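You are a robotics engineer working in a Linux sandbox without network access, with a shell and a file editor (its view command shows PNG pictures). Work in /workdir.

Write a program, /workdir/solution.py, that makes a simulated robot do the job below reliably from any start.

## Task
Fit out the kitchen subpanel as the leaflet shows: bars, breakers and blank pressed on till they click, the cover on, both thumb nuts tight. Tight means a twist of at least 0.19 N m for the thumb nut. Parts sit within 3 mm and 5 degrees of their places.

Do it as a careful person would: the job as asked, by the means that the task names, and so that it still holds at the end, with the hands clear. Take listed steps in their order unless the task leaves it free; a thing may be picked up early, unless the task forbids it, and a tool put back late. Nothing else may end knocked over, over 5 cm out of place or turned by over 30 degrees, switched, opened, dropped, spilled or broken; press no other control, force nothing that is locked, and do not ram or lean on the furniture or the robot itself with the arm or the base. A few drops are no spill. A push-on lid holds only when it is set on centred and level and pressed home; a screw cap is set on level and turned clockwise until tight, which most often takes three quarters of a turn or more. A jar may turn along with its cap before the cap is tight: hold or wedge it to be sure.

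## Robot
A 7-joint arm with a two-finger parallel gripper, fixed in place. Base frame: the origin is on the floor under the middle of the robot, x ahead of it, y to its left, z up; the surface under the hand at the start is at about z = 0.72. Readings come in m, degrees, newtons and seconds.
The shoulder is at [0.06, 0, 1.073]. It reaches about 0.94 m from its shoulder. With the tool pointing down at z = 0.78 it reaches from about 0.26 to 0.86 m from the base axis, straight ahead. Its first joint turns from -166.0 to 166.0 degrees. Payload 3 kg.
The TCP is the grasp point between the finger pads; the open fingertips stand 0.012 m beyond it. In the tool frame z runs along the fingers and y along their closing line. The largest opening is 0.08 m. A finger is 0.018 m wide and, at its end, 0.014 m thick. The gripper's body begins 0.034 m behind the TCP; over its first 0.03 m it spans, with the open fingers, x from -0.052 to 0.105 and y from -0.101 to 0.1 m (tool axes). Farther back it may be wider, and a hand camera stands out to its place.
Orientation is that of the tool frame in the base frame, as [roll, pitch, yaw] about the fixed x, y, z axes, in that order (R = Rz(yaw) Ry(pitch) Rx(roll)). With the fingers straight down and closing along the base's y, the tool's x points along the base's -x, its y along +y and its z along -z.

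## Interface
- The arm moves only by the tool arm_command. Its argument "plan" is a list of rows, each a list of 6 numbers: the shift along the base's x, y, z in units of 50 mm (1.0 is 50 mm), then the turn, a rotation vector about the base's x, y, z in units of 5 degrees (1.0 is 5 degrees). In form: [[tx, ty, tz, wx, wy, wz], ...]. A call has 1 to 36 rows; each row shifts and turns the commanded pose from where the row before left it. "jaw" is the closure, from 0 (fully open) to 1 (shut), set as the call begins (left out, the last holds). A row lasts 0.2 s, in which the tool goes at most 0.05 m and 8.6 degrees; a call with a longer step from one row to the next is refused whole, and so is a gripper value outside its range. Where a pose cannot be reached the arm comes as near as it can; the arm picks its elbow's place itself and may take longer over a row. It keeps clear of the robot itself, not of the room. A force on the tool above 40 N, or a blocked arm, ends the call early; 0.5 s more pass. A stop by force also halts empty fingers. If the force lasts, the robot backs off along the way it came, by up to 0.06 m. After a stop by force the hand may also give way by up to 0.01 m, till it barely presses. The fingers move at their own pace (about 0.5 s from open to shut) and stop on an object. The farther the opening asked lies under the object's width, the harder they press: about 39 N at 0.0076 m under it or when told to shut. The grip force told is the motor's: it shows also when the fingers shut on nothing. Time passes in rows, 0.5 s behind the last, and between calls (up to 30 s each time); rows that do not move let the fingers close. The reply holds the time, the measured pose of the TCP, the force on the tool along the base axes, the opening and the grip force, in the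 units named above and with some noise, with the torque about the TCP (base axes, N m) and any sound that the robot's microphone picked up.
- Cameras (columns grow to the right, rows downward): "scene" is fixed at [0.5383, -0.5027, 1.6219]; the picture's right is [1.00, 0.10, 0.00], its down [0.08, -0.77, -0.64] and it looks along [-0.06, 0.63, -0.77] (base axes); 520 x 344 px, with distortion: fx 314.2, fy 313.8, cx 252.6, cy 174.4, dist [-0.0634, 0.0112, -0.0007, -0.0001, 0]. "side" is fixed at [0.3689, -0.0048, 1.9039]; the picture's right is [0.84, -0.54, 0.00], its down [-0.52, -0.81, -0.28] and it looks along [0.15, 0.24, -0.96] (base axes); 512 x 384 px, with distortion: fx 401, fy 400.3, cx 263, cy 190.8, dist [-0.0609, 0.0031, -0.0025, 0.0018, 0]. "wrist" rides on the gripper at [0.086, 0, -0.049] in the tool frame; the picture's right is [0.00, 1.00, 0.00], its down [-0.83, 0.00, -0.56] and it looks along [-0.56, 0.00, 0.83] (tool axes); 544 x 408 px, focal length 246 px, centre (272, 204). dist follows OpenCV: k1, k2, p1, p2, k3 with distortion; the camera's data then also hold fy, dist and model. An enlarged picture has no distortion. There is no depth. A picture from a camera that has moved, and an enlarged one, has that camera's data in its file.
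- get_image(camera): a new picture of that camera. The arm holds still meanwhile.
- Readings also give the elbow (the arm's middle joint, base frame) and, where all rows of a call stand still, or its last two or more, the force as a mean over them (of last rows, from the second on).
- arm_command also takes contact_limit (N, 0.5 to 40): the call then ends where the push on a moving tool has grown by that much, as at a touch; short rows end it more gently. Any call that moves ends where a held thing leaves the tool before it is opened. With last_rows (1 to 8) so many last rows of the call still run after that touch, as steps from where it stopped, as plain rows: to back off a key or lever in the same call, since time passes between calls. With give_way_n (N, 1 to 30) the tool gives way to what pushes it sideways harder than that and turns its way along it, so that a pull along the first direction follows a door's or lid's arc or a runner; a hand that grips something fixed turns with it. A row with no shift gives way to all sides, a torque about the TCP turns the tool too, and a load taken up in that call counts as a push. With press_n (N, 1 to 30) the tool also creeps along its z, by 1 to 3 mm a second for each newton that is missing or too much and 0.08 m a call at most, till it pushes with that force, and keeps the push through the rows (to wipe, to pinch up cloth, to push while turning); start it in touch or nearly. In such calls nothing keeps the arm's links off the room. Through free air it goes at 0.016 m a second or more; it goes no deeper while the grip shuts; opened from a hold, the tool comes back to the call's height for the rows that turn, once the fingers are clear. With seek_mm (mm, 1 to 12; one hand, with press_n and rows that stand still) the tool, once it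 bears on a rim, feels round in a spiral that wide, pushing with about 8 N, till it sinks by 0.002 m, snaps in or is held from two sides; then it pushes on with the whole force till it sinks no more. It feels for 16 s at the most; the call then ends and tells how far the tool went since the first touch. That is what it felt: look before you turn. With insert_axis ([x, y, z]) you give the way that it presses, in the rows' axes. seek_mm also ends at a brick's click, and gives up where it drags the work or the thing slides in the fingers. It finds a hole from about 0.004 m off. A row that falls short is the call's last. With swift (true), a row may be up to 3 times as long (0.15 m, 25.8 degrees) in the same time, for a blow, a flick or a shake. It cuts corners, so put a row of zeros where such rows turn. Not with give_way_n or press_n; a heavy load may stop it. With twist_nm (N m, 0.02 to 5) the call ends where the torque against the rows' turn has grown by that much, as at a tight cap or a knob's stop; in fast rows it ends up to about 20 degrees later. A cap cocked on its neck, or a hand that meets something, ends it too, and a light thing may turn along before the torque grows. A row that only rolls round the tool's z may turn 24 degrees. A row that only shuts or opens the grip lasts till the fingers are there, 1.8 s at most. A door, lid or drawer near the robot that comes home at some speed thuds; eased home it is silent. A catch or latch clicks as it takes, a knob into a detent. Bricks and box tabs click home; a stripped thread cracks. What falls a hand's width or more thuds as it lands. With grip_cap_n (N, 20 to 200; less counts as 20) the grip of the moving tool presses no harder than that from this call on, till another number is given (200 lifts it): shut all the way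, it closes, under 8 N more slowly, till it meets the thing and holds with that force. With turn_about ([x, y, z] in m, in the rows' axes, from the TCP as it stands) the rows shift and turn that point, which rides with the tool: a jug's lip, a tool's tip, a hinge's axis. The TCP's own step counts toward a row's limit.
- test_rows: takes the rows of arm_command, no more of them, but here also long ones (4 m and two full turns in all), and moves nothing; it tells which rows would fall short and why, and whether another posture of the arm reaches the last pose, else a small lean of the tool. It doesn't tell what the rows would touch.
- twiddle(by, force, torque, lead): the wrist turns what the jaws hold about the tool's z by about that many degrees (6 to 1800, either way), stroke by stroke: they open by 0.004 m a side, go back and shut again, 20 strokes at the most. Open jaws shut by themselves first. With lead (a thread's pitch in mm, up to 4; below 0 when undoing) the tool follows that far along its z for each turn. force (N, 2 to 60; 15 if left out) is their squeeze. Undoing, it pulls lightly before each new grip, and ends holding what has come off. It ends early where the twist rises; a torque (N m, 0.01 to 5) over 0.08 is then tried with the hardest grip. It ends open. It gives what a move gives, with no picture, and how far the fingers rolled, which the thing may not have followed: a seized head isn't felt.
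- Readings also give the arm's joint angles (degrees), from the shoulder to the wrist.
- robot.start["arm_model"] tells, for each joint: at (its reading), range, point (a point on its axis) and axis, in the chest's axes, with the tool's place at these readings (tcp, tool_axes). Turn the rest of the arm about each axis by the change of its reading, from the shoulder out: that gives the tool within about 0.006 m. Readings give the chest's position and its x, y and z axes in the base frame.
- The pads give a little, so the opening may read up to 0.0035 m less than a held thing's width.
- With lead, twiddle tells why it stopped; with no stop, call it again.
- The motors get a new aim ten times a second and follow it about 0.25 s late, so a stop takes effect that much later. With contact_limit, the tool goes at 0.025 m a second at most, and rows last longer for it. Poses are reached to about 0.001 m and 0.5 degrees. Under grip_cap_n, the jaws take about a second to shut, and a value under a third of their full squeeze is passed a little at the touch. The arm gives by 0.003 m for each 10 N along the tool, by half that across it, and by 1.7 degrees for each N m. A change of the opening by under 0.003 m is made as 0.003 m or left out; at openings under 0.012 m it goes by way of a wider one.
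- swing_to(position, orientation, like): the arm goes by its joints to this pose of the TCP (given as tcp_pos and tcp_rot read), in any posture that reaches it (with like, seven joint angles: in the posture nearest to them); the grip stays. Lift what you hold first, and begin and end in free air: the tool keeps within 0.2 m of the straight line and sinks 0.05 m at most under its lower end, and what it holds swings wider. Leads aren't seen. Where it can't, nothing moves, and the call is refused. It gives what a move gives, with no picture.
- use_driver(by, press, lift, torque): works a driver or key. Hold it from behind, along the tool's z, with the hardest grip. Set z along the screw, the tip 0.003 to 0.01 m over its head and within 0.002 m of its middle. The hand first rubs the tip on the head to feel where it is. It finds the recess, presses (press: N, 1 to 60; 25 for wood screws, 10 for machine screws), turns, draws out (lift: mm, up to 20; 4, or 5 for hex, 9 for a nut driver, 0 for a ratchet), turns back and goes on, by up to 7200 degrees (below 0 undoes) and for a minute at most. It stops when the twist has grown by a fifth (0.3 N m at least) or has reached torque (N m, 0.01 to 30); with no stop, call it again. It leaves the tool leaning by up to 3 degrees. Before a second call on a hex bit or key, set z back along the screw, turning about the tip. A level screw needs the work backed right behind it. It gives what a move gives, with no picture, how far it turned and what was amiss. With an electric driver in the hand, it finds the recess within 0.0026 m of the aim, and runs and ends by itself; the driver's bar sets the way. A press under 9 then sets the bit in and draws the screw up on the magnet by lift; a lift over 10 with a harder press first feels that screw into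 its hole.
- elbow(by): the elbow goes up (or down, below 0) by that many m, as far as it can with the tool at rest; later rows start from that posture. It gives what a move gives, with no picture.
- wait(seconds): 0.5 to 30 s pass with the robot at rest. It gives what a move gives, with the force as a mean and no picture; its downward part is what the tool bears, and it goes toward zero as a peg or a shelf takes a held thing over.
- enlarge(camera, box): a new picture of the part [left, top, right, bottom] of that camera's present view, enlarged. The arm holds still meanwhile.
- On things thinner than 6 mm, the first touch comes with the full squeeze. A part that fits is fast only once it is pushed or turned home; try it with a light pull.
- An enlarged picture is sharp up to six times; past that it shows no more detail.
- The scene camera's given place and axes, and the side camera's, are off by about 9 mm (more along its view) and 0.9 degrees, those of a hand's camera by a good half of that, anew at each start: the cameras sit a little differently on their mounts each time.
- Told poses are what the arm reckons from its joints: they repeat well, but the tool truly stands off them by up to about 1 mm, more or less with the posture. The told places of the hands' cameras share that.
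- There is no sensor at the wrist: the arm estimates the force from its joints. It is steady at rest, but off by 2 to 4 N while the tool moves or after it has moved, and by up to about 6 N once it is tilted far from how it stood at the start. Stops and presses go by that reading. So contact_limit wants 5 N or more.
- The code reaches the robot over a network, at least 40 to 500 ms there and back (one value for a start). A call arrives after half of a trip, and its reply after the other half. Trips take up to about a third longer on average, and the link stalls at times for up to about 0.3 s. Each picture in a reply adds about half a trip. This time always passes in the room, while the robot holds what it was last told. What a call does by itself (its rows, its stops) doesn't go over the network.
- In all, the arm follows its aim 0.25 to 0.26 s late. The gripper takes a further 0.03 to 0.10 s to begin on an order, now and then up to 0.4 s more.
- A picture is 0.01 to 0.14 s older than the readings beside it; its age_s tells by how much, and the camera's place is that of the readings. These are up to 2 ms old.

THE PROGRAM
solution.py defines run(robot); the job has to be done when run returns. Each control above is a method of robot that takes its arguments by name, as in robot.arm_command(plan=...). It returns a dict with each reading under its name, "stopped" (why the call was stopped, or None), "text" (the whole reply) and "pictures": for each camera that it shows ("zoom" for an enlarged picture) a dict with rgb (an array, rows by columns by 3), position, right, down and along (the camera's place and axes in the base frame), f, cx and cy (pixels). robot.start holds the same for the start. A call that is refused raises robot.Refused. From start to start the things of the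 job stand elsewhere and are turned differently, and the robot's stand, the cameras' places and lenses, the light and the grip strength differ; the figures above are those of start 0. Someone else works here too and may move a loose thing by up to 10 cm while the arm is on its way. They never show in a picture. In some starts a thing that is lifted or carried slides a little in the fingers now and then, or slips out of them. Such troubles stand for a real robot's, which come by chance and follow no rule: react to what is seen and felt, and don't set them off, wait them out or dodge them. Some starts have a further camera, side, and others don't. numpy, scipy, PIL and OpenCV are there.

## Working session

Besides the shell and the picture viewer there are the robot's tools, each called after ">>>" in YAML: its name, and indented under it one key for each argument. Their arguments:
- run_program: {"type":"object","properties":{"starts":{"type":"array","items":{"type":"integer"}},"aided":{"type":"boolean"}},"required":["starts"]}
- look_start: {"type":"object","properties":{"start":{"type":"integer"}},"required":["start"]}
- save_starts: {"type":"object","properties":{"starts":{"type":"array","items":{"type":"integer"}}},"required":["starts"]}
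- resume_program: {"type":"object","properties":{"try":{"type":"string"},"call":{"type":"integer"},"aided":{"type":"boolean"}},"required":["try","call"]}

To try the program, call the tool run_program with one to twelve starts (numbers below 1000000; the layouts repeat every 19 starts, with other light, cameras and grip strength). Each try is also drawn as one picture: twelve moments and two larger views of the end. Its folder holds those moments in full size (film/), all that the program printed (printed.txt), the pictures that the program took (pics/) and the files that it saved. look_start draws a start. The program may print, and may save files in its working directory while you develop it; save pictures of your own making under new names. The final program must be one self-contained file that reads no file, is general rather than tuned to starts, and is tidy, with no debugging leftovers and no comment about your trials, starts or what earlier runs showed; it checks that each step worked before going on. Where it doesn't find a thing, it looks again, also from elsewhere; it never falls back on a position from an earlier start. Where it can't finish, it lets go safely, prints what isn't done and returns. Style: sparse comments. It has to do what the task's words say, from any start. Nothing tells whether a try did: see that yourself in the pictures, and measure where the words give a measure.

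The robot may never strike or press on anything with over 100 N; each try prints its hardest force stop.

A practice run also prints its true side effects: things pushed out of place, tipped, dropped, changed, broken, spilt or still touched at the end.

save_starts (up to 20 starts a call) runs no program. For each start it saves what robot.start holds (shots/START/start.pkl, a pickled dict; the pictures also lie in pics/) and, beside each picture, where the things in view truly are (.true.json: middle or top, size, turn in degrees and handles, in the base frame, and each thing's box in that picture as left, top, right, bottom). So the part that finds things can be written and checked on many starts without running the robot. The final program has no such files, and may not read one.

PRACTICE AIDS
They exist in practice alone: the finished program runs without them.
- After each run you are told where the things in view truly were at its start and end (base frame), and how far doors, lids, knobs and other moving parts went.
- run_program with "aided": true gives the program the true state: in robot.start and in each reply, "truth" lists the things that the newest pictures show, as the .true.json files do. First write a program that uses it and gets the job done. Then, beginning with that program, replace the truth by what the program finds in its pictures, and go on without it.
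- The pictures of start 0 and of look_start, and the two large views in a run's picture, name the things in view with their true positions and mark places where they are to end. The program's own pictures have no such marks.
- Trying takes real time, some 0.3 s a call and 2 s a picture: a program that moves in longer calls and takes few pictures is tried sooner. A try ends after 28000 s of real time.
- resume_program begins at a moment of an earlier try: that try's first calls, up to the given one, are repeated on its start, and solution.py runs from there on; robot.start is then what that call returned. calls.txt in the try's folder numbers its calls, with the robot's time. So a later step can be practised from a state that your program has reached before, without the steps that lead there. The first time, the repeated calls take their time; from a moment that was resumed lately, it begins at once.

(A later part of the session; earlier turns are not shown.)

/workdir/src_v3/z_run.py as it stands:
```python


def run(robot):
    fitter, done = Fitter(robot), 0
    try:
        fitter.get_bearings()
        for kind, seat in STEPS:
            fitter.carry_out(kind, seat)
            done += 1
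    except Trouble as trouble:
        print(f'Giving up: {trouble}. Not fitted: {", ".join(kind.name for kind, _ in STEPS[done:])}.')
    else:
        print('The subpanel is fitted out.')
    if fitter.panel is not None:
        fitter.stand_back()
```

```bash
cd /workdir; cat src/j_job.py src/z_run.py
```

```text
# ---------------------------------------------------------------- the job

def slot(number):
    return shift((number - 5) * PITCH * MM, 0, (BED + 1.5) * MM)


STEPS = [(GROUND_BAR, shift(0, -PINS * MM, (FLOOR + 0.5) * MM)), (NEUTRAL_BAR, shift(0, PINS * MM, (FLOOR + 0.5) * MM)),
         (DOUBLE, slot(1.5)), (RED_BREAKER, slot(3)), (BLUE_BREAKER, slot(4)),
         (YELLOW_BREAKER, slot(6)), (YELLOW_BREAKER, slot(7)), (RED_BREAKER, slot(8)), (BLUE_BREAKER, slot(9)),
         (COVER, shift(z=LEDGE * MM)),
         (NUT, shift(-STUD * MM, 0, (LEDGE + SHEET) * MM)), (NUT, shift(STUD * MM, 0, (LEDGE + SHEET) * MM)),
         (BLANK, shift(z=(LEDGE + SHEET - 4) * MM))]
CROWN = Shape(STUDS + [Solid(apply(seat, solid.corners) / MM) for kind, seat in STEPS if kind in BREAKERS
                       for solid in kind.shape.solids[1:]], [circle(x, 0, 79.8, 2.1) for x in (-STUD, STUD)], step=1.2)
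THREAD, HIGH_GRIP, LOW_GRIP, NUT_GAP = 6.3 * MM, 24.7 * MM, 17.5 * MM, 32 * MM
TIGHT = 0.19


class Fitter(Handler):
    """Fits the parts into the panel."""

    current = None

    def get_bearings(self):
        far = self.find_panel()
        self.take_stock(far + self.survey(*WIDE_SURVEY), 0.55)
        if self.lacking():
            self.take_stock(self.survey(*CLOSE_SURVEY), 0.52)

    def plan(self, kind, seats):
        """The next move for a part of this kind. It is looked at closely before anything roundabout is done for it."""
        self.search(kind)
        loose = [t for t in self.things if t.astray or t in self.loose(kind)]
        loose.sort(key=lambda t: (not t.astray, t is not self.current, t.rest > 0))
        for way in (self.next_move, self.awkward_move, self.way_to_clear, self.way_to_push):
            for thing in loose:
                move = way(thing, seats)
                if move:
                    return move
            for thing in loose:
                if not thing.confirmed:
                    self.inspect(thing)
                    return self.plan(kind, seats)
        for thing in loose:
            thing.confirmed = False
        raise Trouble(f'the {kind.name} cannot be got at')

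    def fetch(self, kind, seats):
        """Takes a part upright, regripping it as needed. Gives the seat that it can be brought to."""
        seen = None
        for _ in range(24):
            thing, grip, spot = self.plan(kind, seats)
            self.current = thing
            if thing is not seen and not thing.astray:
                seen = thing if self.inspect(thing) else None
                continue
            seen, thing.confirmed = None, False
            if grip.push is not None:
                self.shove(thing, grip)
            elif spot is not None:
                self.take(thing, grip)
                self.set_down(spot)
            elif thing.rest:
                self.roll(thing, grip)
            else:
                self.take(thing, grip)
                return inv(self.panel) @ self.at_seat(kind, [grip], seats)[grip]
        raise Trouble(f'the {kind.name} would not stand up')

    def sight(self, seat):
        """The tool pose that brings the held part to its seat, from one picture of both."""
        kind = self.held.kind
        inside = kind in BARS + BREAKERS
        view = self.look_at_hand(apply(self.panel @ seat, (box(70, 60, 1) if inside else box(40, 30, 1)).corners))
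        others = [(t.kind.bulk, t.pose) for t in self.things if t.fitted and (inside or t.kind not in BREAKERS)]
        others.append((kind.shape, self.arm.tool @ self.in_hand))
        panel, agreement = fit([view], PANEL.shape if inside else CROWN, self.panel, slack(2, 0.2, 0.01, 0.2), (2, 1.2, 0.8, 0.6), others)
        self.local = panel if agreement > (0.5 if inside else 0.65) else self.panel
        self.panel_agreement = agreement
        sag = inv(self.arm.tool) @ self.arm.aim if kind is COVER else UPRIGHT
        return self.local @ seat @ inv(self.in_hand) @ sag

    def lower_to(self, seat, high, low, aside=0.0):
        """Brings the held part down beside its neighbours and then onto its seat."""
        arm, beside = self.arm, shift(aside) @ seat
        self.travel(raised(self.panel @ beside @ inv(self.in_hand), high))
        goal = self.sight(beside)
        if arm.follow([raised(goal, high), raised(goal, low)], contact_limit=8):
            raise Trouble(f'the {self.held.kind.name} met something over its place')
        goal = self.sight(seat)
        arm.follow([raised(goal, low)], rest=1)
        arm.follow([raised(goal, -4 * MM)], stride=0.0015, contact_limit=6)
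        self.check_hold()

    def height_over(self, seat):
        return (self.arm.tool @ self.in_hand)[2, 3] - (self.panel @ seat)[2, 3]

    def press_till_click(self, snaps):
        arm = self.arm
        for force in (12, 20, 26, 30):
            if arm.snaps == snaps:
                arm.press(force)
        arm.follow([arm.tool])
        return arm.snaps > snaps

    def leave(self, seat):
        thing = self.held
        self.let_go(self.width + (4.5 if thing.kind in BARS else 8) * MM, 0.08)
        thing.pose, thing.fitted = self.panel @ seat, True

    def snap_in(self, seat):
        arm, kind, snaps = self.arm, self.held.kind, self.arm.snaps
        self.lower_to(seat, *((0.04, 0.017) if kind is BLANK else (0.078, 0.013)), 2.5 * MM * (kind in BREAKERS))
        if arm.snaps == snaps and self.height_over(seat) > 4 * MM:
            arm.press(12, seek_mm=4)
        if not self.press_till_click(snaps):
            raise Trouble(f'the {kind.name} did not click')
        self.leave(seat)

    def lay_on(self, seat):
        """Lowers the cover over the breakers and the studs."""
        for feel in (False, True, True):
            self.lower_to(seat, 0.05, 0.022)
            if feel and self.height_over(seat) > 2.5 * MM:
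                self.arm.press(10, seek_mm=4)
            self.look_at_hand()
            corners = apply(inv(self.panel @ seat) @ self.arm.tool @ self.in_hand, rectangle(STUD * MM, 0.05, 0))
            if corners[:, 2].max() < 4.5 * MM:
                return self.leave(seat)
            self.arm.follow([raised(self.arm.tool, 0.003), raised(self.arm.tool, 0.035)], stride=0.008)
        raise Trouble('the cover does not go on')

    def over_stud(self, seat):
        """The tool's pose at the foot of a stud, with the fingers beside the breakers and room to turn."""
        hands = [self.panel @ shift(*seat[:3, 3]) @ spin(EZ, yaw) @ DOWN for yaw in (0, 180)]
        postures, reached = self.linkage.solve([raised(T, 0.03) @ spin(EZ, a) for T in hands for a in (-45, 45)])
        costs = self.linkage.strain(postures) + 100 * ~reached + abs(postures[:, 6] - self.linkage.easy[6].mean()) / 10
        return hands[costs.reshape(2, 2).sum(1).argmin()]

    def start_nut(self, seat):
        """Sets the nut on the tip of its stud and gives it a first turn."""
        arm, thing = self.arm, self.held
        yaw = heading((inv(self.panel) @ self.over_stud(seat))[:3, 1]) + 15 - heading(self.in_hand[1])
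        start = shift(*seat[:3, 3] + THREAD * EZ) @ spin(EZ, yaw)
        self.lower_to(start, 0.035, 0.02)
        for feel in (True, True, False):
            self.look_at_hand()
            if self.height_over(start) < (1.8 if feel else 2.3) * MM:
                break
            if not feel:
                raise Trouble('the nut does not find its stud')
            arm.press(8, seek_mm=4)
            arm.follow([arm.tool])
        arm.follow([raised(arm.aim, -1.5 * MM) @ spin(EZ, 30)])
        self.held, thing.pose, thing.fitted = None, self.panel @ seat, True

    def screw_down(self, seat):
        arm, hand = self.arm, self.local @ inv(self.panel) @ self.over_stud(seat)
        if np.linalg.norm((arm.tool - hand)[:3, 3]) > 0.04:
            arm.jaws(NUT_GAP)
            self.travel(raised(hand, 0.07))
        try:
            self.run_down(hand)
            self.tighten(hand)
        finally:
            arm.follow([raised(arm.aim, 0.02), raised(hand, 0.09)], gap=NUT_GAP, stride=0.02)

    def nut_height(self, hand):
        """How far the nut on this stud still stands over the cover."""
        arm, foot = self.arm, hand @ DOWN
        arm.follow([raised(hand, HIGH_GRIP)], gap=NUT_GAP, roll=20)
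        view = self.view(apply(foot, box(22, 22, (-4, 26)).corners))
        T, agreement = max((fit_part([view], NUT, raised(foot, z * MM), slack(1, 5, 0.3, 10), (3, 2, 1, 0.6))
                            for z in (0, 3, 6)), key=lambda f: f[1])
        if agreement < 0.6:
            self.forget(self.occupant(inv(self.panel) @ foot))
            raise Trouble('the nut is not on its stud')
        return T[2, 3] - foot[2, 3]

    def run_down(self, hand):
        """Spins the nut down by quarter turns, with the fingertips above the breakers."""
        arm, high, before = self.arm, raised(hand, HIGH_GRIP), np.inf
        for _ in range(6):
            height = self.nut_height(hand)
            if height < (0.6 if before - height > 0.3 * MM else 1.3) * MM:
                return
            for _ in range(int(min(4 * height / MM + 1, 14))):
                arm.follow([high @ spin(EZ, -45)], gap=NUT_GAP, roll=20)
                if arm.follow([high @ spin(EZ, 45)], gap=SHUT, roll=12) or arm.gap < 0.02:
                    break
            before = height
        raise Trouble('the nut does not run down')

    def stroke(self, hand, gap):
        """A short turn with the fingers deep beside the nut. Gives the twists and the openings along it."""
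        arm, low, readings = self.arm, raised(hand, LOW_GRIP), []
        arm.follow([low @ spin(EZ, -20)], gap=NUT_GAP, stride=0.005)
        arm.jaws(gap)
        for yaw in range(-16, 21, 4):
            arm.follow([low @ spin(EZ, yaw)])
            readings.append((arm.reply['wrist_torque'][2], arm.gap))
        return np.transpose(readings)

    def tighten(self, hand):
        """The nut is tight when the wrist feels it and the pads ride over its corners."""
        idle, signs = self.stroke(hand, NUT_GAP)[0].mean(), 0
        for _ in range(16):
            twists, gaps = self.stroke(hand, SHUT)
            felt, rise = np.sort(twists)[-3:].mean() - idle, (gaps - np.minimum.accumulate(gaps)).max()
            signs += felt > TIGHT + (0.06 if rise > 0.5 * MM else 0.25)
            if signs == 2:
                return
        raise Trouble('the nut does not get tight')

    def occupant(self, seat):
        place = (self.panel @ seat)[:3, 3]
        return next((t for t in self.things if t.fitted and np.linalg.norm(t.pose[:3, 3] - place) < 3 * MM
                     and t.kind is not COVER), None)

    def clear_sides(self, seat):
        """Moves off the small parts that could not be got at with the cover on."""
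        self.search(COVER)
        for thing in [t for t in self.loose(NUT) + self.loose(BLANK) if not t.astray]:
            covered = Obstacles(self.bodies(thing) + [(COVER.bulk, self.panel @ seat), (STAND, UPRIGHT)], self.panel)
            grips = grips_at(thing.kind, thing.rest)
            if thing in self.things and not self.usable(thing.pose, grips, covered, 1, 5 * MM) and self.inspect(thing):
                wishes = dict(rest=thing.rest, then=[grip for grip in grips if grip.final or thing.rest])
                move = (self.way_to_move(thing, grips, **wishes)
                        or self.way_to_move(thing, awkward_grips_at(thing.kind, thing.rest), **wishes))
                if move:
                    self.take(*move[:2])
                    self.set_down(move[2])

    def press_home(self):
        """Presses on again what has been heard to pop off."""
        arm, covered = self.arm, any(t.kind is COVER and t.fitted for t in self.things)
        kinds = BREAKERS + (BLANK,) + (() if covered else BARS)
        for thing in sorted(self.things, key=lambda t: np.linalg.norm(t.centre - arm.tool[:3, 3])):
            if arm.pops and thing.fitted and thing.kind in kinds:
                grips = [grip for grip in grips_at(thing.kind, 0) if grip.final]
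                for grip in list(self.at_seat(thing.kind, grips, [thing.pose]))[-1:]:
                    goal = raised(thing.pose @ grip.pose, 5 * MM * (thing.kind in BREAKERS))
                    arm.jaws(grip.width + 8 * MM)
                    self.travel(raised(goal, LIFT))
                    self.descend(goal)
                    arm.jaws(SHUT)
                    arm.pops -= self.press_till_click(arm.snaps)
                    self.let_go(grip.width + 8 * MM)
        arm.pops = 0

    def install(self, kind, seat):
        if kind is COVER:
            self.clear_sides(seat)
        if not (kind is NUT and self.occupant(seat)):
            put = {COVER: self.lay_on, NUT: self.start_nut}.get(kind, self.snap_in)
            put(self.fetch(kind, self.ways_in(kind, seat)))
        if kind is NUT:
            self.screw_down(seat)

    def ways_in(self, kind, seat):
        return [self.panel @ seat @ spin(EZ, yaw) for yaw in range(0, 360, 180 if kind in BARS else max(kind.period, 90))]

    def recover(self):
        """Gets the hand free and empty after a trouble."""
        arm, thing = self.arm, self.held
        if self.panel is None:
            return
        if thing and arm.gap < self.width - 3 * MM:
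            thing.pose, self.held = arm.tool @ self.in_hand, None
            self.forget(thing)
            self.dropped.add(thing.kind)
        low = self.ground + (0.17 if self.held else 0.12) - arm.tool[2, 3]
        if low > 0:
            arm.follow([raised(arm.aim, low)], stride=0.02)
        if self.held:
            spot = self.free_spot(thing, self.grip, self.lay)
            if spot is None:
                raise Trouble(f'there is no room to set the {thing.kind.name} down')
            self.set_down(spot)

    def persist(self, action, *args, attempts=12):
        """Does something, clearing up and trying again after each trouble."""
        for attempt in range(attempts):
            try:
                if attempt:
                    self.recover()
                return action(*args)
            except Exception as trouble:
                last = str(trouble)
                print(f'Trouble: {last}.')
        raise Trouble(last)

    def carry_out(self, kind, seat):
        self.persist(self.install, kind, seat)
        self.persist(self.press_home)

    def stand_back(self):
        """Sets down what is still held and takes the hand clear."""
        arm = self.arm
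        with contextlib.suppress(Trouble):
            self.persist(self.recover, attempts=4)
        with contextlib.suppress(Trouble):
            self.persist(lambda: self.travel(self.linkage.forward(self.overhead(arm.q))[0][0]), attempts=3)


def run(robot):
    fitter, done = Fitter(robot), 0
    try:
        fitter.persist(fitter.get_bearings, attempts=3)
        for kind, seat in STEPS:
            fitter.carry_out(kind, seat)
            done += 1
    except Trouble as trouble:
        print(f'Giving up: {trouble}. Not fitted: {", ".join(kind.name for kind, _ in STEPS[done:])}.')
    else:
        print('The subpanel is fitted out.')
    if fitter.panel is not None:
        fitter.stand_back()
```

```bash
cd /workdir; cat src/i_hand.py src/h_grips.py
```

```text
# ---------------------------------------------------------------- picking up and setting down

LIFT = 55 * MM


class Handler(Looker):
    """Takes parts, stands them up and sets them down."""

    def usable(self, pose, grips, obstacles, count=6, margin=3 * MM):
        """Some grips that the hand can take on a part at pose, best first."""
        tools = [pose @ grip.pose for grip in grips]
        if not tools:
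            return []
        postures, reached = self.linkage.solve(tools + [backed(T, LIFT) for T in tools])
        joints, found = self.linkage.forward(postures)[1], []
        costs = [grip.cost + 12 * self.let_downs[grip] for grip in grips] + 1.5 * self.linkage.strain(postures[:len(grips)])
        for i in sorted(np.flatnonzero(reached.reshape(2, -1).all(0)), key=lambda i: costs[i]):
            room = self.room_for(obstacles, tools[i], grips[i].gap, joints[i], margin)
            if room >= margin:
                found.append((costs[i] - 1.5 * room / MM, i))
                if len(found) >= count:
                    break
        return [grips[i] for _, i in sorted(found)]

    @staticmethod
    def room_for(obstacles, tool, gap, joints, least):
        room = min(12 * MM, obstacles.arm_room(joints))
        ways = (raised, backed) if abs(tool[2, 1]) > 0.03 else (raised,)
        for T in [tool] + [way(tool, height) for way in ways for height in (LIFT / 2, LIFT)]:
            if room >= least:
                room = min(room, obstacles.hand_room(T, gap, 12 * MM))
        return room

    def at_seat(self, kind, grips, seats):
        """The grips with which a part can be brought to one of its seats, each with that seat."""
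        pairs = list(itertools.product(grips, seats))
        tools = [seat @ grip.pose for grip, seat in pairs]
        postures, reached = self.linkage.solve(tools + [raised(T, 0.1) for T in tools])
        strain = abs(postures[:len(pairs), 6] - self.linkage.easy[6].mean())
        return {pairs[i][0]: pairs[i][1] for i in np.argsort(-strain) if reached.reshape(2, -1).all(0)[i]}

    def onward(self, kind, rest, seats):
        """The grips that bring a part in this rest a step nearer to its seat."""
        if rest == 0:
            return list(self.at_seat(kind, [grip for grip in grips_at(kind, 0) if grip.final], seats))
        if kind in BARS:
            return ROLLS
        return [grip for grip in grips_at(kind, rest) if grip in grips_at(kind, 0)]

    def free_spot(self, thing, grip, lay, then=None, shun=None):
        """A pose on the bench at which the part can be set down, and taken again by one of the grips then."""
        kind, obstacles = thing.kind, self.obstacles(thing)
        shape = kind.bulk
        local = np.array([(x, y, 0) for x in np.arange(-0.6, 0.61, 0.025) for y in np.arange(-0.18, 0.45, 0.025)])
        grid = apply(self.panel, local)
        space = cKDTree(obstacles.points[:, :2]).query(grid[:, :2])[0]
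        reach = np.linalg.norm((grid - self.linkage.shoulder)[:, :2], axis=1)
        edge = np.minimum(local[:, :2] - BENCH[0], BENCH[1] - local[:, :2]).min(1)
        way = np.linspace(apply(inv(self.panel), thing.centre), local, 20)
        over_panel = (abs(way[..., :2]) < PANEL.shape.hi[:2]).all(2).mean(0)
        costs = 3 * (shape.radius + 0.07 - space).clip(0) + 0.5 * abs(reach - 0.58) + 1.5 * (0.14 - edge).clip(0)
        costs += 0.3 * np.linalg.norm(grid - thing.centre, axis=1) + 0.5 * np.sqrt(over_panel)
        keep = (space > (shape.hi - shape.lo)[:2].min() / 2 + 0.012) & (reach > 0.33) & (reach < 0.78)
        for place in self.bad_spots:
            costs += 0.3 * (np.linalg.norm(grid - place, axis=1) < 0.09)
        if shun is not None:
            keep &= np.linalg.norm(grid - shun, axis=1) > 0.16 + shape.radius
        places = []
        for i in np.argsort(costs):
            if keep[i] and len(places) < 60 and all(np.linalg.norm(grid[i] - p) > 0.04 for p in places):
                places.append(grid[i])
        for group in (places[:4], places[4:20], places[20:]):
            poses = [shift(*p) @ spin(EZ, yaw) @ centred(kind, lay) for p in group for yaw in range(0, 360, 20)]
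            poses = [T for T in poses if self.is_on_bench(shape, T) and obstacles.room(shape, T, 0.014) >= 0.014]
            if not poses:
                continue
            postures, reached = self.linkage.solve([T @ grip.pose for T in poses])
            joints = self.linkage.forward(postures)[1]
            strain = (abs(postures - self.linkage.easy.mean(1)) / np.ptp(self.linkage.easy, axis=1))[:, 3:].max(1)
            for i in np.argsort(strain):
                if (reached[i] and self.room_for(obstacles, poses[i] @ grip.pose, grip.gap, joints[i], 8 * MM) >= 8 * MM
                        and self.usable(poses[i], [grip], obstacles, 1)
                        and (then is None or self.usable(poses[i], then, obstacles, 1, 9 * MM))):
                    return poses[i]
        return None

    def is_on_bench(self, shape, T):
        corners = apply(inv(self.panel) @ T, shape.corners)[:, :2]
        return (corners > BENCH[0] + 0.02).all() and (corners < BENCH[1] - 0.02).all()

    def grips_on(self, thing):
        return self.any_grips_on(thing) if thing.astray else grips_at(thing.kind, thing.rest)

    def any_grips_on(self, thing):
        return suiting(any_grips(thing.kind), raised(thing.pose, -self.ground), 0.65)

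    def way_to_move(self, thing, grips, rest, **wishes):
        for grip in self.usable(thing.pose, grips, self.obstacles(thing))[:4]:
            spot = self.free_spot(thing, grip, thing.kind.rests[rest], **wishes)
            if spot is not None:
                return thing, grip, spot
        return None

    def way_back(self, thing, grips):
        """A move that brings a part onto the open bench, as nearly upright as can be."""
        kind = thing.kind
        grips = self.usable(thing.pose, grips, self.obstacles(thing), 24, 2 * MM)
        for grip in [grip for grip in grips if slips_over(thing, grip)][:12]:
            better = [other for other in suiting(any_grips(kind), grip.lay) if other.rank < grip.rank]
            then = better[:40] if better and grip.rank >= len(kind.rests) else None
            spot = self.free_spot(thing, grip, grip.lay, then)
            if spot is not None:
                return thing, grip, spot
        return None

    def next_move(self, thing, seats):
        """What to do next for a part, as (part, grip, where to set it down or None); None if nothing can be done."""
        if thing.astray:
            return self.way_back(thing, self.any_grips_on(thing))
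        kind, rest = thing.kind, thing.rest
        onward = self.onward(kind, rest, seats)
        if rest == 0 or kind in BARS:
            grips = self.usable(thing.pose, onward, self.obstacles(thing), margin=(4 if rest else 3) * MM)
            move = (thing, grips[0], None) if grips else None
        else:
            move = self.way_to_move(thing, onward, 0, then=self.onward(kind, 0, seats))
        return move or self.way_to_move(thing, grips_at(kind, rest), rest, then=onward)

    def awkward_move(self, thing, seats):
        kind, rest = thing.kind, thing.rest
        move = not thing.astray and self.way_to_move(thing, awkward_grips_at(kind, rest), rest, then=self.onward(kind, rest, seats))
        if move:
            return move
        grips = self.any_grips_on(thing)
        steep = [grip for grip in grips if (thing.pose @ grip.pose)[2, 2] < -0.85]
        steep = [rolled(grip, angle) for grip in steep[::len(steep) // 250 + 1] for angle in (-7, 7, -13, 13)]
        return self.way_back(thing, steep + ([] if thing.astray else grips))

    def way_to_push(self, thing, _):
        """A shove that takes a part to where it can be gripped, or else away from the panel's wall."""
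        shape, obstacles, grips = thing.kind.bulk, self.obstacles(thing), self.grips_on(thing)[:200]
        tight = min(obstacles.room(shape, thing.pose, 2 * MM), 2 * MM) - MM
        every, worths = list(shoves(thing, self.panel)), {}
        for push in {tuple(shove.push) for shove in every}:
            poses = [shift(*np.multiply(push, share)) @ thing.pose for share in (0.3, 0.65, 1)]
            if self.is_on_bench(shape, poses[-1]) and all(obstacles.room(shape, T, 2 * MM) >= tight for T in poses):
                off_wall = abs((abs(apply(inv(self.panel) @ poses[-1], shape.centre)) - PANEL.shape.hi)[:2].max())
                worths[push] = off_wall + bool(self.usable(poses[-1], grips, obstacles, 1, 5 * MM))
        for push in sorted(worths, key=worths.get, reverse=True):
            for shove in self.usable(thing.pose, [shove for shove in every if tuple(shove.push) == push], obstacles, 12, 1.5 * MM):
                if self.usable(shift(*push) @ thing.pose, [shove], obstacles, 1, 1.5 * MM):
                    return thing, shove, None
        return None

    def way_to_clear(self, thing, _):
        """A move that takes a neighbour out of the way."""
        loose = [t for t in self.things if t.kind in STOCK and not (t.fitted or t.astray) and t is not thing]
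        loose.sort(key=lambda t: np.linalg.norm(t.centre - thing.centre) - t.kind.shape.radius)
        grips = self.grips_on(thing)[:400]

        def free_without(others):
            return self.usable(thing.pose, grips, self.obstacles(thing, *others), 1)

        for count in range(1, 6):
            if free_without(loose[:count]):
                for other in loose[:count]:
                    if not free_without([t for t in loose[:count] if t is not other]):
                        move = (self.way_to_move(other, grips_at(other.kind, other.rest), other.rest, shun=thing.centre)
                                or self.way_to_move(other, awkward_grips_at(other.kind, other.rest), other.rest, shun=thing.centre))
                        if move:
                            return move
        return None

    def hover(self, thing, grip):
        """Goes over a part and, unless it is hidden from there, makes sure that it has not moved."""
        self.let_downs[grip] += 1
        self.arm.jaws(grip.gap)
        self.travel(backed(thing.pose @ grip.pose, LIFT))
        view = self.view()
        if self.share_shown(view, thing) > (0.2 if thing.kind is COVER else 0.45):
            ground = None if thing.astray else self.ground
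            score, T = settle([view], thing.kind, thing.pose, self.bodies(thing), ground, (3, 1.5, 1, 0.6))
            if score < 0.55 or apart(T, thing.pose)[0] > 5 * MM:
                raise Trouble(f'the {thing.kind.name} is not where it was')
            thing.pose = raised(T, max(0.0, self.ground - 0.5 * MM - thing.kind.lowest(T)))
        self.recheck(view, thing)
        if not self.usable(thing.pose, [grip], self.obstacles(thing), margin=MM):
            raise Trouble(f'something is in the way of the {thing.kind.name}')

    def descend(self, goal):
        """A touch just short of the goal is taken for the bench."""
        arm = self.arm
        arm.follow([backed(goal, LIFT - 5 * MM)])
        if arm.feel(goal, 9, 2.5 * MM):
            if arm.tool[2, 3] > goal[2, 3] + 2.5 * MM:
                arm.follow([backed(goal, LIFT)])
                raise Trouble('the hand met something')
            arm.follow([backed(goal, max(0.0, arm.tool[2, 3] - goal[2, 3]) + MM)])

    def take(self, thing, grip):
        arm = self.arm
        self.hover(thing, grip)
        self.descend(thing.pose @ grip.pose)
        arm.jaws(SHUT)
        if abs(arm.gap + 1.5 * MM - grip.width) > 3.5 * MM:
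            arm.jaws(grip.gap)
            arm.follow([backed(arm.aim, LIFT)], stride=0.01)
            raise Trouble(f'the {thing.kind.name} was not gripped')
        self.held, self.in_hand, self.width = thing, inv(arm.aim) @ thing.pose, arm.gap
        self.grip, self.lay = grip, thing.kind.rests[thing.rest] if grip.lay is None else grip.lay
        self.let_downs.clear()
        arm.follow([raised(arm.aim, 8 * MM), raised(arm.aim, LIFT)], stride=0.02)
        self.check_hold()

    def check_hold(self):
        if self.arm.gap < self.width - 3 * MM:
            raise Trouble(f'the {self.held.kind.name} slipped out')

    def look_at_hand(self, *also):
        """Measures how the part sits in the fingers. Gives the view."""
        arm, kind, shape = self.arm, self.held.kind, self.held.kind.shape
        self.check_hold()
        view = self.view(np.vstack([apply(arm.tool @ self.in_hand, shape.corners * 1.1), *also]))
        loose = np.r_[np.array([5, 0.5, 5]) * MM, np.radians([1.5, 10, 15 if kind is NUT else 1.5])]
        slides = itertools.product((0, -6, 6), (0, 6), (0, -12, 12))
        if kind is BLANK:  # black in black fingers: only its slide along them can be told
            loose[[0, 4]], slides = (0.4 * MM, np.radians(0.5)), [(0, z, 0) for z in (0, 3, 6, 9)]
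        best, enough = (None, 0), 0.88 if kind is BLANK else 0.92 if kind is NUT else 0.72
        for x, z, a in slides:
            guess = arm.tool @ shift(x * MM, 0, z * MM) @ spin(EY, a) @ self.in_hand
            found = fit_part([view], kind, guess, loose, (3, 2, 1, 0.6), self.bodies(), arm.tool[:3, :3])
            best = max(best, found, key=lambda f: f[1])
            if best[1] > enough:
                break
        if best[1] > 0.4:
            self.in_hand = inv(arm.tool) @ best[0]
        self.agreement = best[1]
        return view

    def let_go(self, gap, lift=LIFT):
        arm = self.arm
        if self.held:
            self.held.pose, self.held = arm.tool @ self.in_hand, None
        arm.jaws(gap)
        arm.follow([raised(arm.aim, z * MM) for z in (4, 8, 12, 20)] + [raised(arm.aim, lift)], stride=0.02)

    def set_down(self, spot):
        arm, thing = self.arm, self.held
        self.travel(raised(spot @ inv(self.in_hand), 0.04))
        if thing.kind not in BARS:
            self.recheck(self.look_at_hand())
        goal = spot @ inv(self.in_hand)
        arm.follow([raised(goal, 0.03)])
        if not arm.feel(raised(goal, 4 * MM), 7, 5 * MM):
            arm.follow([raised(goal, -1.2 * MM)], stride=0.0015, contact_limit=6)
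        self.check_hold()
        if arm.tool[2, 3] > goal[2, 3] + 9 * MM:
            arm.follow([raised(arm.aim, LIFT)])
            self.bad_spots.append(apply(spot, thing.kind.shape.centre))
            raise Trouble('the spot is not free')
        self.let_go(self.grip.gap)
        thing.pose, thing.confirmed = spot, False

    def shove(self, thing, grip):
        arm, start = self.arm, thing.pose @ grip.pose
        self.hover(thing, grip)
        self.descend(start)
        arm.follow([shift(*grip.push) @ start], stride=0.005, contact_limit=12)
        thing.pose, thing.confirmed = shift(*(arm.tool - start)[:2, 3]) @ thing.pose, False
        arm.follow([shift(*-3 * MM * unit(grip.push)) @ arm.aim, raised(arm.aim, LIFT)], stride=0.015)

    def roll(self, thing, grip):
        """Rolls a lying bar onto its base: one pad's edge presses on the base's side, the other pad backs it up."""
        arm = self.arm
        self.hover(thing, grip)
        arm.jaws(ROLL_GAP)
        path = [thing.pose @ T for T in grip.path]
        self.descend(raised(path[0], 6 * MM))
        arm.follow(path[:1], stride=0.002, rest=1)
        arm.follow(path[1:], rest=1)
        arm.jaws(ROLL_GAP + 10 * MM)
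        arm.follow([raised(arm.aim, LIFT)], stride=0.015)
        thing.pose = thing.pose @ inv(thing.kind.rests[1]) @ shift(y=4 * MM)


# ---------------------------------------------------------------- ways to hold the parts

class Grip:
    """The tool's pose in a part's frame, the part's width between the pads, and how little the grip is liked."""

    def __init__(self, pose, width, cost, final):
        self.pose, self.width, self.cost, self.final = pose, width * MM, cost, final
        self.gap = min(OPEN, self.width + 13 * MM)
        self.lay = self.rank = self.path = self.push = None


def suiting(grips, rest, slant=0.2, headroom=4 * MM):
    """The grips with which the hand keeps off the bench when the part lies like this."""
    rows = np.reshape([rest[2] @ grip.pose for grip in grips], (-1, 4))
    closing = abs(rows[:, 1])
    palm = (rows[:, :3] @ PALM.corners.T).min(1, initial=1) + rows[:, 3]
    tips = (np.c_[rows[:, 0], -closing, rows[:, 2]] @ FINGER.corners.T).min(1, initial=1) + rows[:, 3]
    tips -= closing * np.array([grip.gap for grip in grips]) / 2
    return list(itertools.compress(grips, (closing < slant) & (rows[:, 2] < -0.15) & (tips > 1.4 * MM) & (palm > headroom)))


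def pinch(point, closing, back, width, cost=0.0, final=False):
    """The hand at point (mm) with its wrist toward back, both ways round."""
    return [Grip(frame(np.c_[np.cross(back, y), y, -back], np.array(point) * MM), width, cost, final)
            for y in (closing, -closing)]


def leaning(up, toward, degrees):
    return up * np.cos(np.radians(degrees)) + toward * np.sin(np.radians(degrees))


def fingertip(degrees):
    """How far (mm) a leaning finger reaches below the TCP."""
    return 12 * np.cos(np.radians(degrees)) + 9.5 * abs(np.sin(np.radians(degrees)))


def breaker_grips(kind):
    half, grips = kind.shape.hi[0] / MM, []
    grips += pinch((0, 0, 59.2), EY, EZ, 44, final=True)
    for s in (1, -1):
        for a in (22, 36, 46, 54, 62, 70, 77, 90):
            for x, cost in ((half - 7, 0), (half + 1, 12))[:1 + (a > 60)]:
                grips += pinch((s * x, 0, 47 + fingertip(a)), EY, leaning(EZ, s * EX, a), 44, cost + abs(a - 60) / 6)
        for a, (y, top), (depth, cost) in itertools.product((0, -18, 18, -35, 35), ((14, 60), (33, 45.4), (-33, 45.4)),
                                                            ((19, 5), (11, 14))):
            y = y if top == 60 else np.sign(y) * (23.5 + fingertip(90 - abs(a)) * (a * y > 0) + (9.5 + abs(a) / 5) * (a * y <= 0))
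            grips += pinch((s * (half - depth + fingertip(a)), y, top / 2), EZ, leaning(s * EX, EY, a), top, cost + abs(a) / 4)
        for a, z in itertools.product((0, -16, 16), (22, 11)):
            grips += pinch((s * (half - 17 + fingertip(a)), 0, z), EY, leaning(s * EX, EZ, a), 75.6, 40 + abs(a) / 4 - z / 4)
    for a in (0, -20, 20, -38, 38):
        grips += pinch((0, 0, 55), EX, leaning(EZ, EY, a), 2 * half, 5 + abs(a) / 4)
    return grips


def bar_grips():
    grips = []
    for x, a in itertools.product((0, -22, 22, -42, 42), (0, -20, 20, -36, 36)):
        cost = abs(x) / 4 + abs(a) / 4
        grips += pinch((x, 0, 12 + fingertip(a)), EY, leaning(EZ, EX, a), 11.6, cost, x == a == 0)
        for grip in pinch((x, fingertip(a) - 5, 10.5), EZ, leaning(EY, EX, a), 21.5, cost):
            grip.pose = shift(z=10.5 * MM) @ spin(EX, -9.6) @ shift(z=-10.5 * MM) @ grip.pose
            grips.append(grip)
    return grips


def nut_grips():
    grips = []
    for yaw, (a, low) in itertools.product(range(0, 180, 15), ((0, 7), (0, 10), (-22, 4), (22, 4), (-38, 2), (38, 2))):
        side, closing = apply(spin(EZ, yaw), [EX, EY])
        back = leaning(EZ, side, a)
        point = side * 3 * back.dot(side) + EZ * (low + fingertip(a))
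        grips += pinch(point, closing, back, 26, low + abs(a) / 4 + (yaw % 45 > 0), a == 0)
    return grips


def blank_grips():
    grips = []
    for a, (low, cost) in itertools.product((0, -20, 20, -36, 36), ((9, 0), (15, 8))):
        grips += pinch((a / 7, 0, low + fingertip(a)), EY, leaning(EZ, EX, a), 33.4, cost + abs(a) / 4, a == 0)
        grips += pinch((0, 0, low + fingertip(a)), EX, leaning(EZ, EY, a), 9.8, cost + abs(a) / 4)
    return grips


def cover_grips():
    return [grip for x, y, a in itertools.product((0, -16, 16), (-50, 50), (0, -15, 15, -30, 30))
            for grip in pinch((x, y, 27), EY, leaning(EZ, EX, a), 10, abs(x) / 2 + abs(a) / 4, True)]


def roll_path(along, flip):
    """Tool poses, in the frame of a lying bar, by which one pad's edge rolls it onto its base."""
    rest, edge, gap = GROUND_BAR.rests[1], 4.5, ROLL_GAP
    hinge = shift(along, apply(rest, [0, -7.75 * MM, 9 * MM])[1] + 9 * MM)
    a = np.radians(np.arange(0, 51, 5))
    arc = [(-2.6 - edge, 16.0), (-1.3 - edge, 15.8)]
    arc += list(zip(15.5 * np.sin(a) - edge * np.cos(a), 15.5 * np.cos(a) + edge * np.sin(a)))
    arc += [(11.5, 13.5), (14, 14.5), (17, 16)]
    hand = spin(EX, 8) @ shift(0, -gap / 2, 12 * MM) @ spin(EZ, flip) @ DOWN
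    return [inv(rest) @ hinge @ shift(0, y * MM, (z - 2.3) * MM) @ hand for y, z in arc]


ROLL_GAP = 23 * MM
ROLLS = []
for offset, turn in itertools.product((0, -18, 18, -32, 32), (0, 180)):
    ROLLS.append(Grip(roll_path(offset * MM, turn)[7], 23, abs(offset) / 2, False))
    ROLLS[-1].path = roll_path(offset * MM, turn)


@functools.cache
def grips_at(kind, rest):
    """The grips that can be taken on a part in one of its rests."""
    makers = {NUT: nut_grips, BLANK: blank_grips, COVER: cover_grips, GROUND_BAR: bar_grips, NEUTRAL_BAR: bar_grips}
    if not hasattr(kind, 'grips'):
        kind.grips = makers[kind]() if kind in makers else breaker_grips(kind)
    return sorted(suiting(kind.grips, kind.rests[rest]), key=lambda grip: grip.cost)


@functools.cache
def awkward_grips_at(kind, rest):
    """Askew and shallow grips that do for getting a part out of a tight place."""
    shape, grips = kind.bulk, []
    pad = np.array([(x, 0, z) for x in np.linspace(-7.5, 7.5, 6) for z in np.linspace(-6.5, 10.5, 7)]) * MM
    for grip in grips_at(kind, rest):
        if (kind.rests[rest] @ grip.pose)[2, 2] > -0.9 or (kind is NUT and grip.cost > 7) or grip.gap == OPEN:
            continue
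        for x, up, pitch, roll in itertools.product((0, -6, 6), (0, 3, 6), (0, -5, 5, -9, 9, -14, 14), (0, -9, 9)):
            pose = grip.pose @ shift(x * MM, 0, -up * MM) @ spin(EY, pitch) @ spin(EX, roll)
            overlap = min((shape.depth(apply(pose, pad + [0, 0, s * grip.width * np.sin(np.radians(roll)) / 2])) < 0).sum()
                          for s in (1, -1))
            other = Grip(pose, grip.width / MM, 40 - overlap + abs(roll) + abs(pitch) / 3 + abs(x), False)
            if overlap >= 9 and suiting([other], kind.rests[rest]) and all(
                    body.distance(apply(inv(T), shape.cloud), MM) >= MM for body, T in fingers(pose, grip.width + 7 * MM)):
                grips.append(other)
    return sorted(grips, key=lambda grip: grip.cost)


def lays(kind, middle):
    """Ways to set a part down, as (rank, risk, pose): in a rest, or swayed so little that it drops into it."""
    lifts = (0, 8, 16, 24, 32) if kind in BARS + (BLANK,) else (0,)
    for (i, rest), axis in itertools.product(enumerate(kind.rests + kind.odd_rests), (EX, -EX, EY, -EY)):
        rank = min(i, len(kind.rests)) + (rest[2, 2] < -0.9)
        poses = [kind.grounded(spin(axis, sway) @ rest) for sway in range(0, 60, 5)]
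        rises = np.diff([apply(T, middle)[2] for T in poses]) > 0
        for (k, T), lift in itertools.product(enumerate(poses[:9]), lifts):
            if k == 0 or rises[:k + 2].all():
                yield rank, 2.5 * k + lift, raised(T, lift * MM)


def pinches_round(points, closing, steps):
    """The grips, closing along an axis, whose pads meet enough of a part's surface points (mm)."""
    for angle in range(0, 360, 10):
        back = apply(spin(closing, angle), EX if closing is EZ else EZ)
        across = np.cross(back, closing)
        x, y, z = ((points - points.mean(0)) @ np.c_[across, closing, back]).T
        for u, w in itertools.product(np.arange(-5, 6) * steps[0], np.arange(-1, 11) * steps[1]):
            swept, held = y[(abs(x - u) < 11) & (z > w - 13.5)], y[(abs(x - u) < 9.5) & (abs(z - w + 2) < 10)]
            if len(held) and z.max() < w + 30 and np.ptp(swept) < min(np.ptp(held) + 3, 66):
                touch = min((held < held.min() + 0.7).sum(), (held > held.max() - 0.7).sum())
                if touch >= 10:
                    point = points.mean(0) + u * across + w * back + (held.min() + held.max()) / 2 * closing
                    yield from pinch(point, closing, back, np.ptp(held), np.hypot(u, w) / 3 + 200 / touch)


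def rolled(grip, degrees):
    """A grip with the hand rolled aside; the part comes straight as the fingers close."""
    other = Grip(grip.pose @ shift(z=-abs(degrees) / 6 * MM) @ spin(EX, degrees), grip.width / MM, grip.cost + abs(degrees), False)
    other.rank, other.lay = grip.rank, grip.lay
    return other


def shoves(thing, panel):
    """Strokes of the shut fingers that push a part along the level, each told as a grip."""
    kind, cloud = thing.kind, apply(thing.pose, thing.kind.shape.cloud)
    length = thing.pose[:3, np.argmax(kind.shape.hi - kind.shape.lo)]
    yaws = [heading(v) + quarter for v in (length, panel[:, 0]) for quarter in range(0, 360, 90)]
    heights = cloud[:, 2].min() + 3 * MM, min(cloud[:, 2].min() + 20 * MM, cloud[:, 2].max() - 6 * MM)
    for way, yaw, tilt, z, aside in itertools.product(yaws[:4], yaws, (0, -18, 18), heights, (0, -0.3, 0.3)):
        ahead, across = apply(spin(EZ, way), [EX, EY])
        middle = thing.centre + aside * np.ptp(cloud @ across) * across
        T = shift(*middle[:2], z + (fingertip(tilt) * MM)) @ spin(EZ, yaw) @ spin(EY, tilt) @ DOWN
        behind = (cloud - middle)[abs((cloud - middle) @ across) < 0.02] @ ahead
        tip = (apply(T, box(10, 16, (-8, 12)).corners) - middle) @ ahead
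        T = shift(*ahead * (behind.min() - tip.max() - 2 * MM)) @ T
        for distance in (0.03, 0.055):
            shove = Grip(inv(thing.pose) @ T, 0, 30 * abs(aside) + abs(tilt) / 6 + abs(wrap(way - yaw, 180)) / 10, False)
            shove.gap, shove.push = SHUT, ahead * distance
            yield shove


def slips_over(thing, grip):
    """Whether the open fingers get past a part's overhangs as they come down."""
    cloud = apply(thing.pose, thing.kind.shape.cloud)
    return all(finger.distance(apply(inv(T), cloud), MM) >= MM for height in range(0, 32, 4)
               for finger, T in fingers(backed(thing.pose @ grip.pose, height * MM), grip.gap))


@functools.cache
def any_grips(kind):
    """Grips from all sides, for a part that lies anyhow. Each knows the best way in which it can set the part down."""
    points = np.array([p for solid in kind.shape.solids for p, _ in solid.surface(2 * MM)]) / MM
    steps = (6, 5) if kind in BREAKERS else (8, 2) if kind in BARS else (2.5, 2)
    closings = (EX, EZ) if kind is NUT else (EX, EY, EZ)
    left = cover_grips() if kind is COVER else [grip for axis in closings for grip in pinches_round(points, axis, steps)]
    grips = []
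    for rank, risk, lay in sorted(lays(kind, points.mean(0) * MM), key=lambda lay: lay[:2]):
        fitting = set(suiting(left, lay, 0.7 if kind in BARS and rank and kind.lowest(lay) > MM else 0.05, 8.5 * MM))
        for grip, turn in itertools.product([grip for grip in left if grip in fitting], range(0, 180, 30 if kind is NUT else 180)):
            cost = grip.cost + 60 * rank + risk + np.degrees(np.arccos(-(lay @ grip.pose)[2, 2].clip(-1, 1))) / 8
            grips.append(Grip(spin(EZ, turn) @ grip.pose, grip.width / MM, cost, False))
            grips[-1].rank, grips[-1].lay, grips[-1].gap = rank, lay @ spin(EZ, -turn), grip.width + 10 * MM
        left = [grip for grip in left if grip not in fitting]
    return sorted(grips, key=lambda grip: grip.cost)
```

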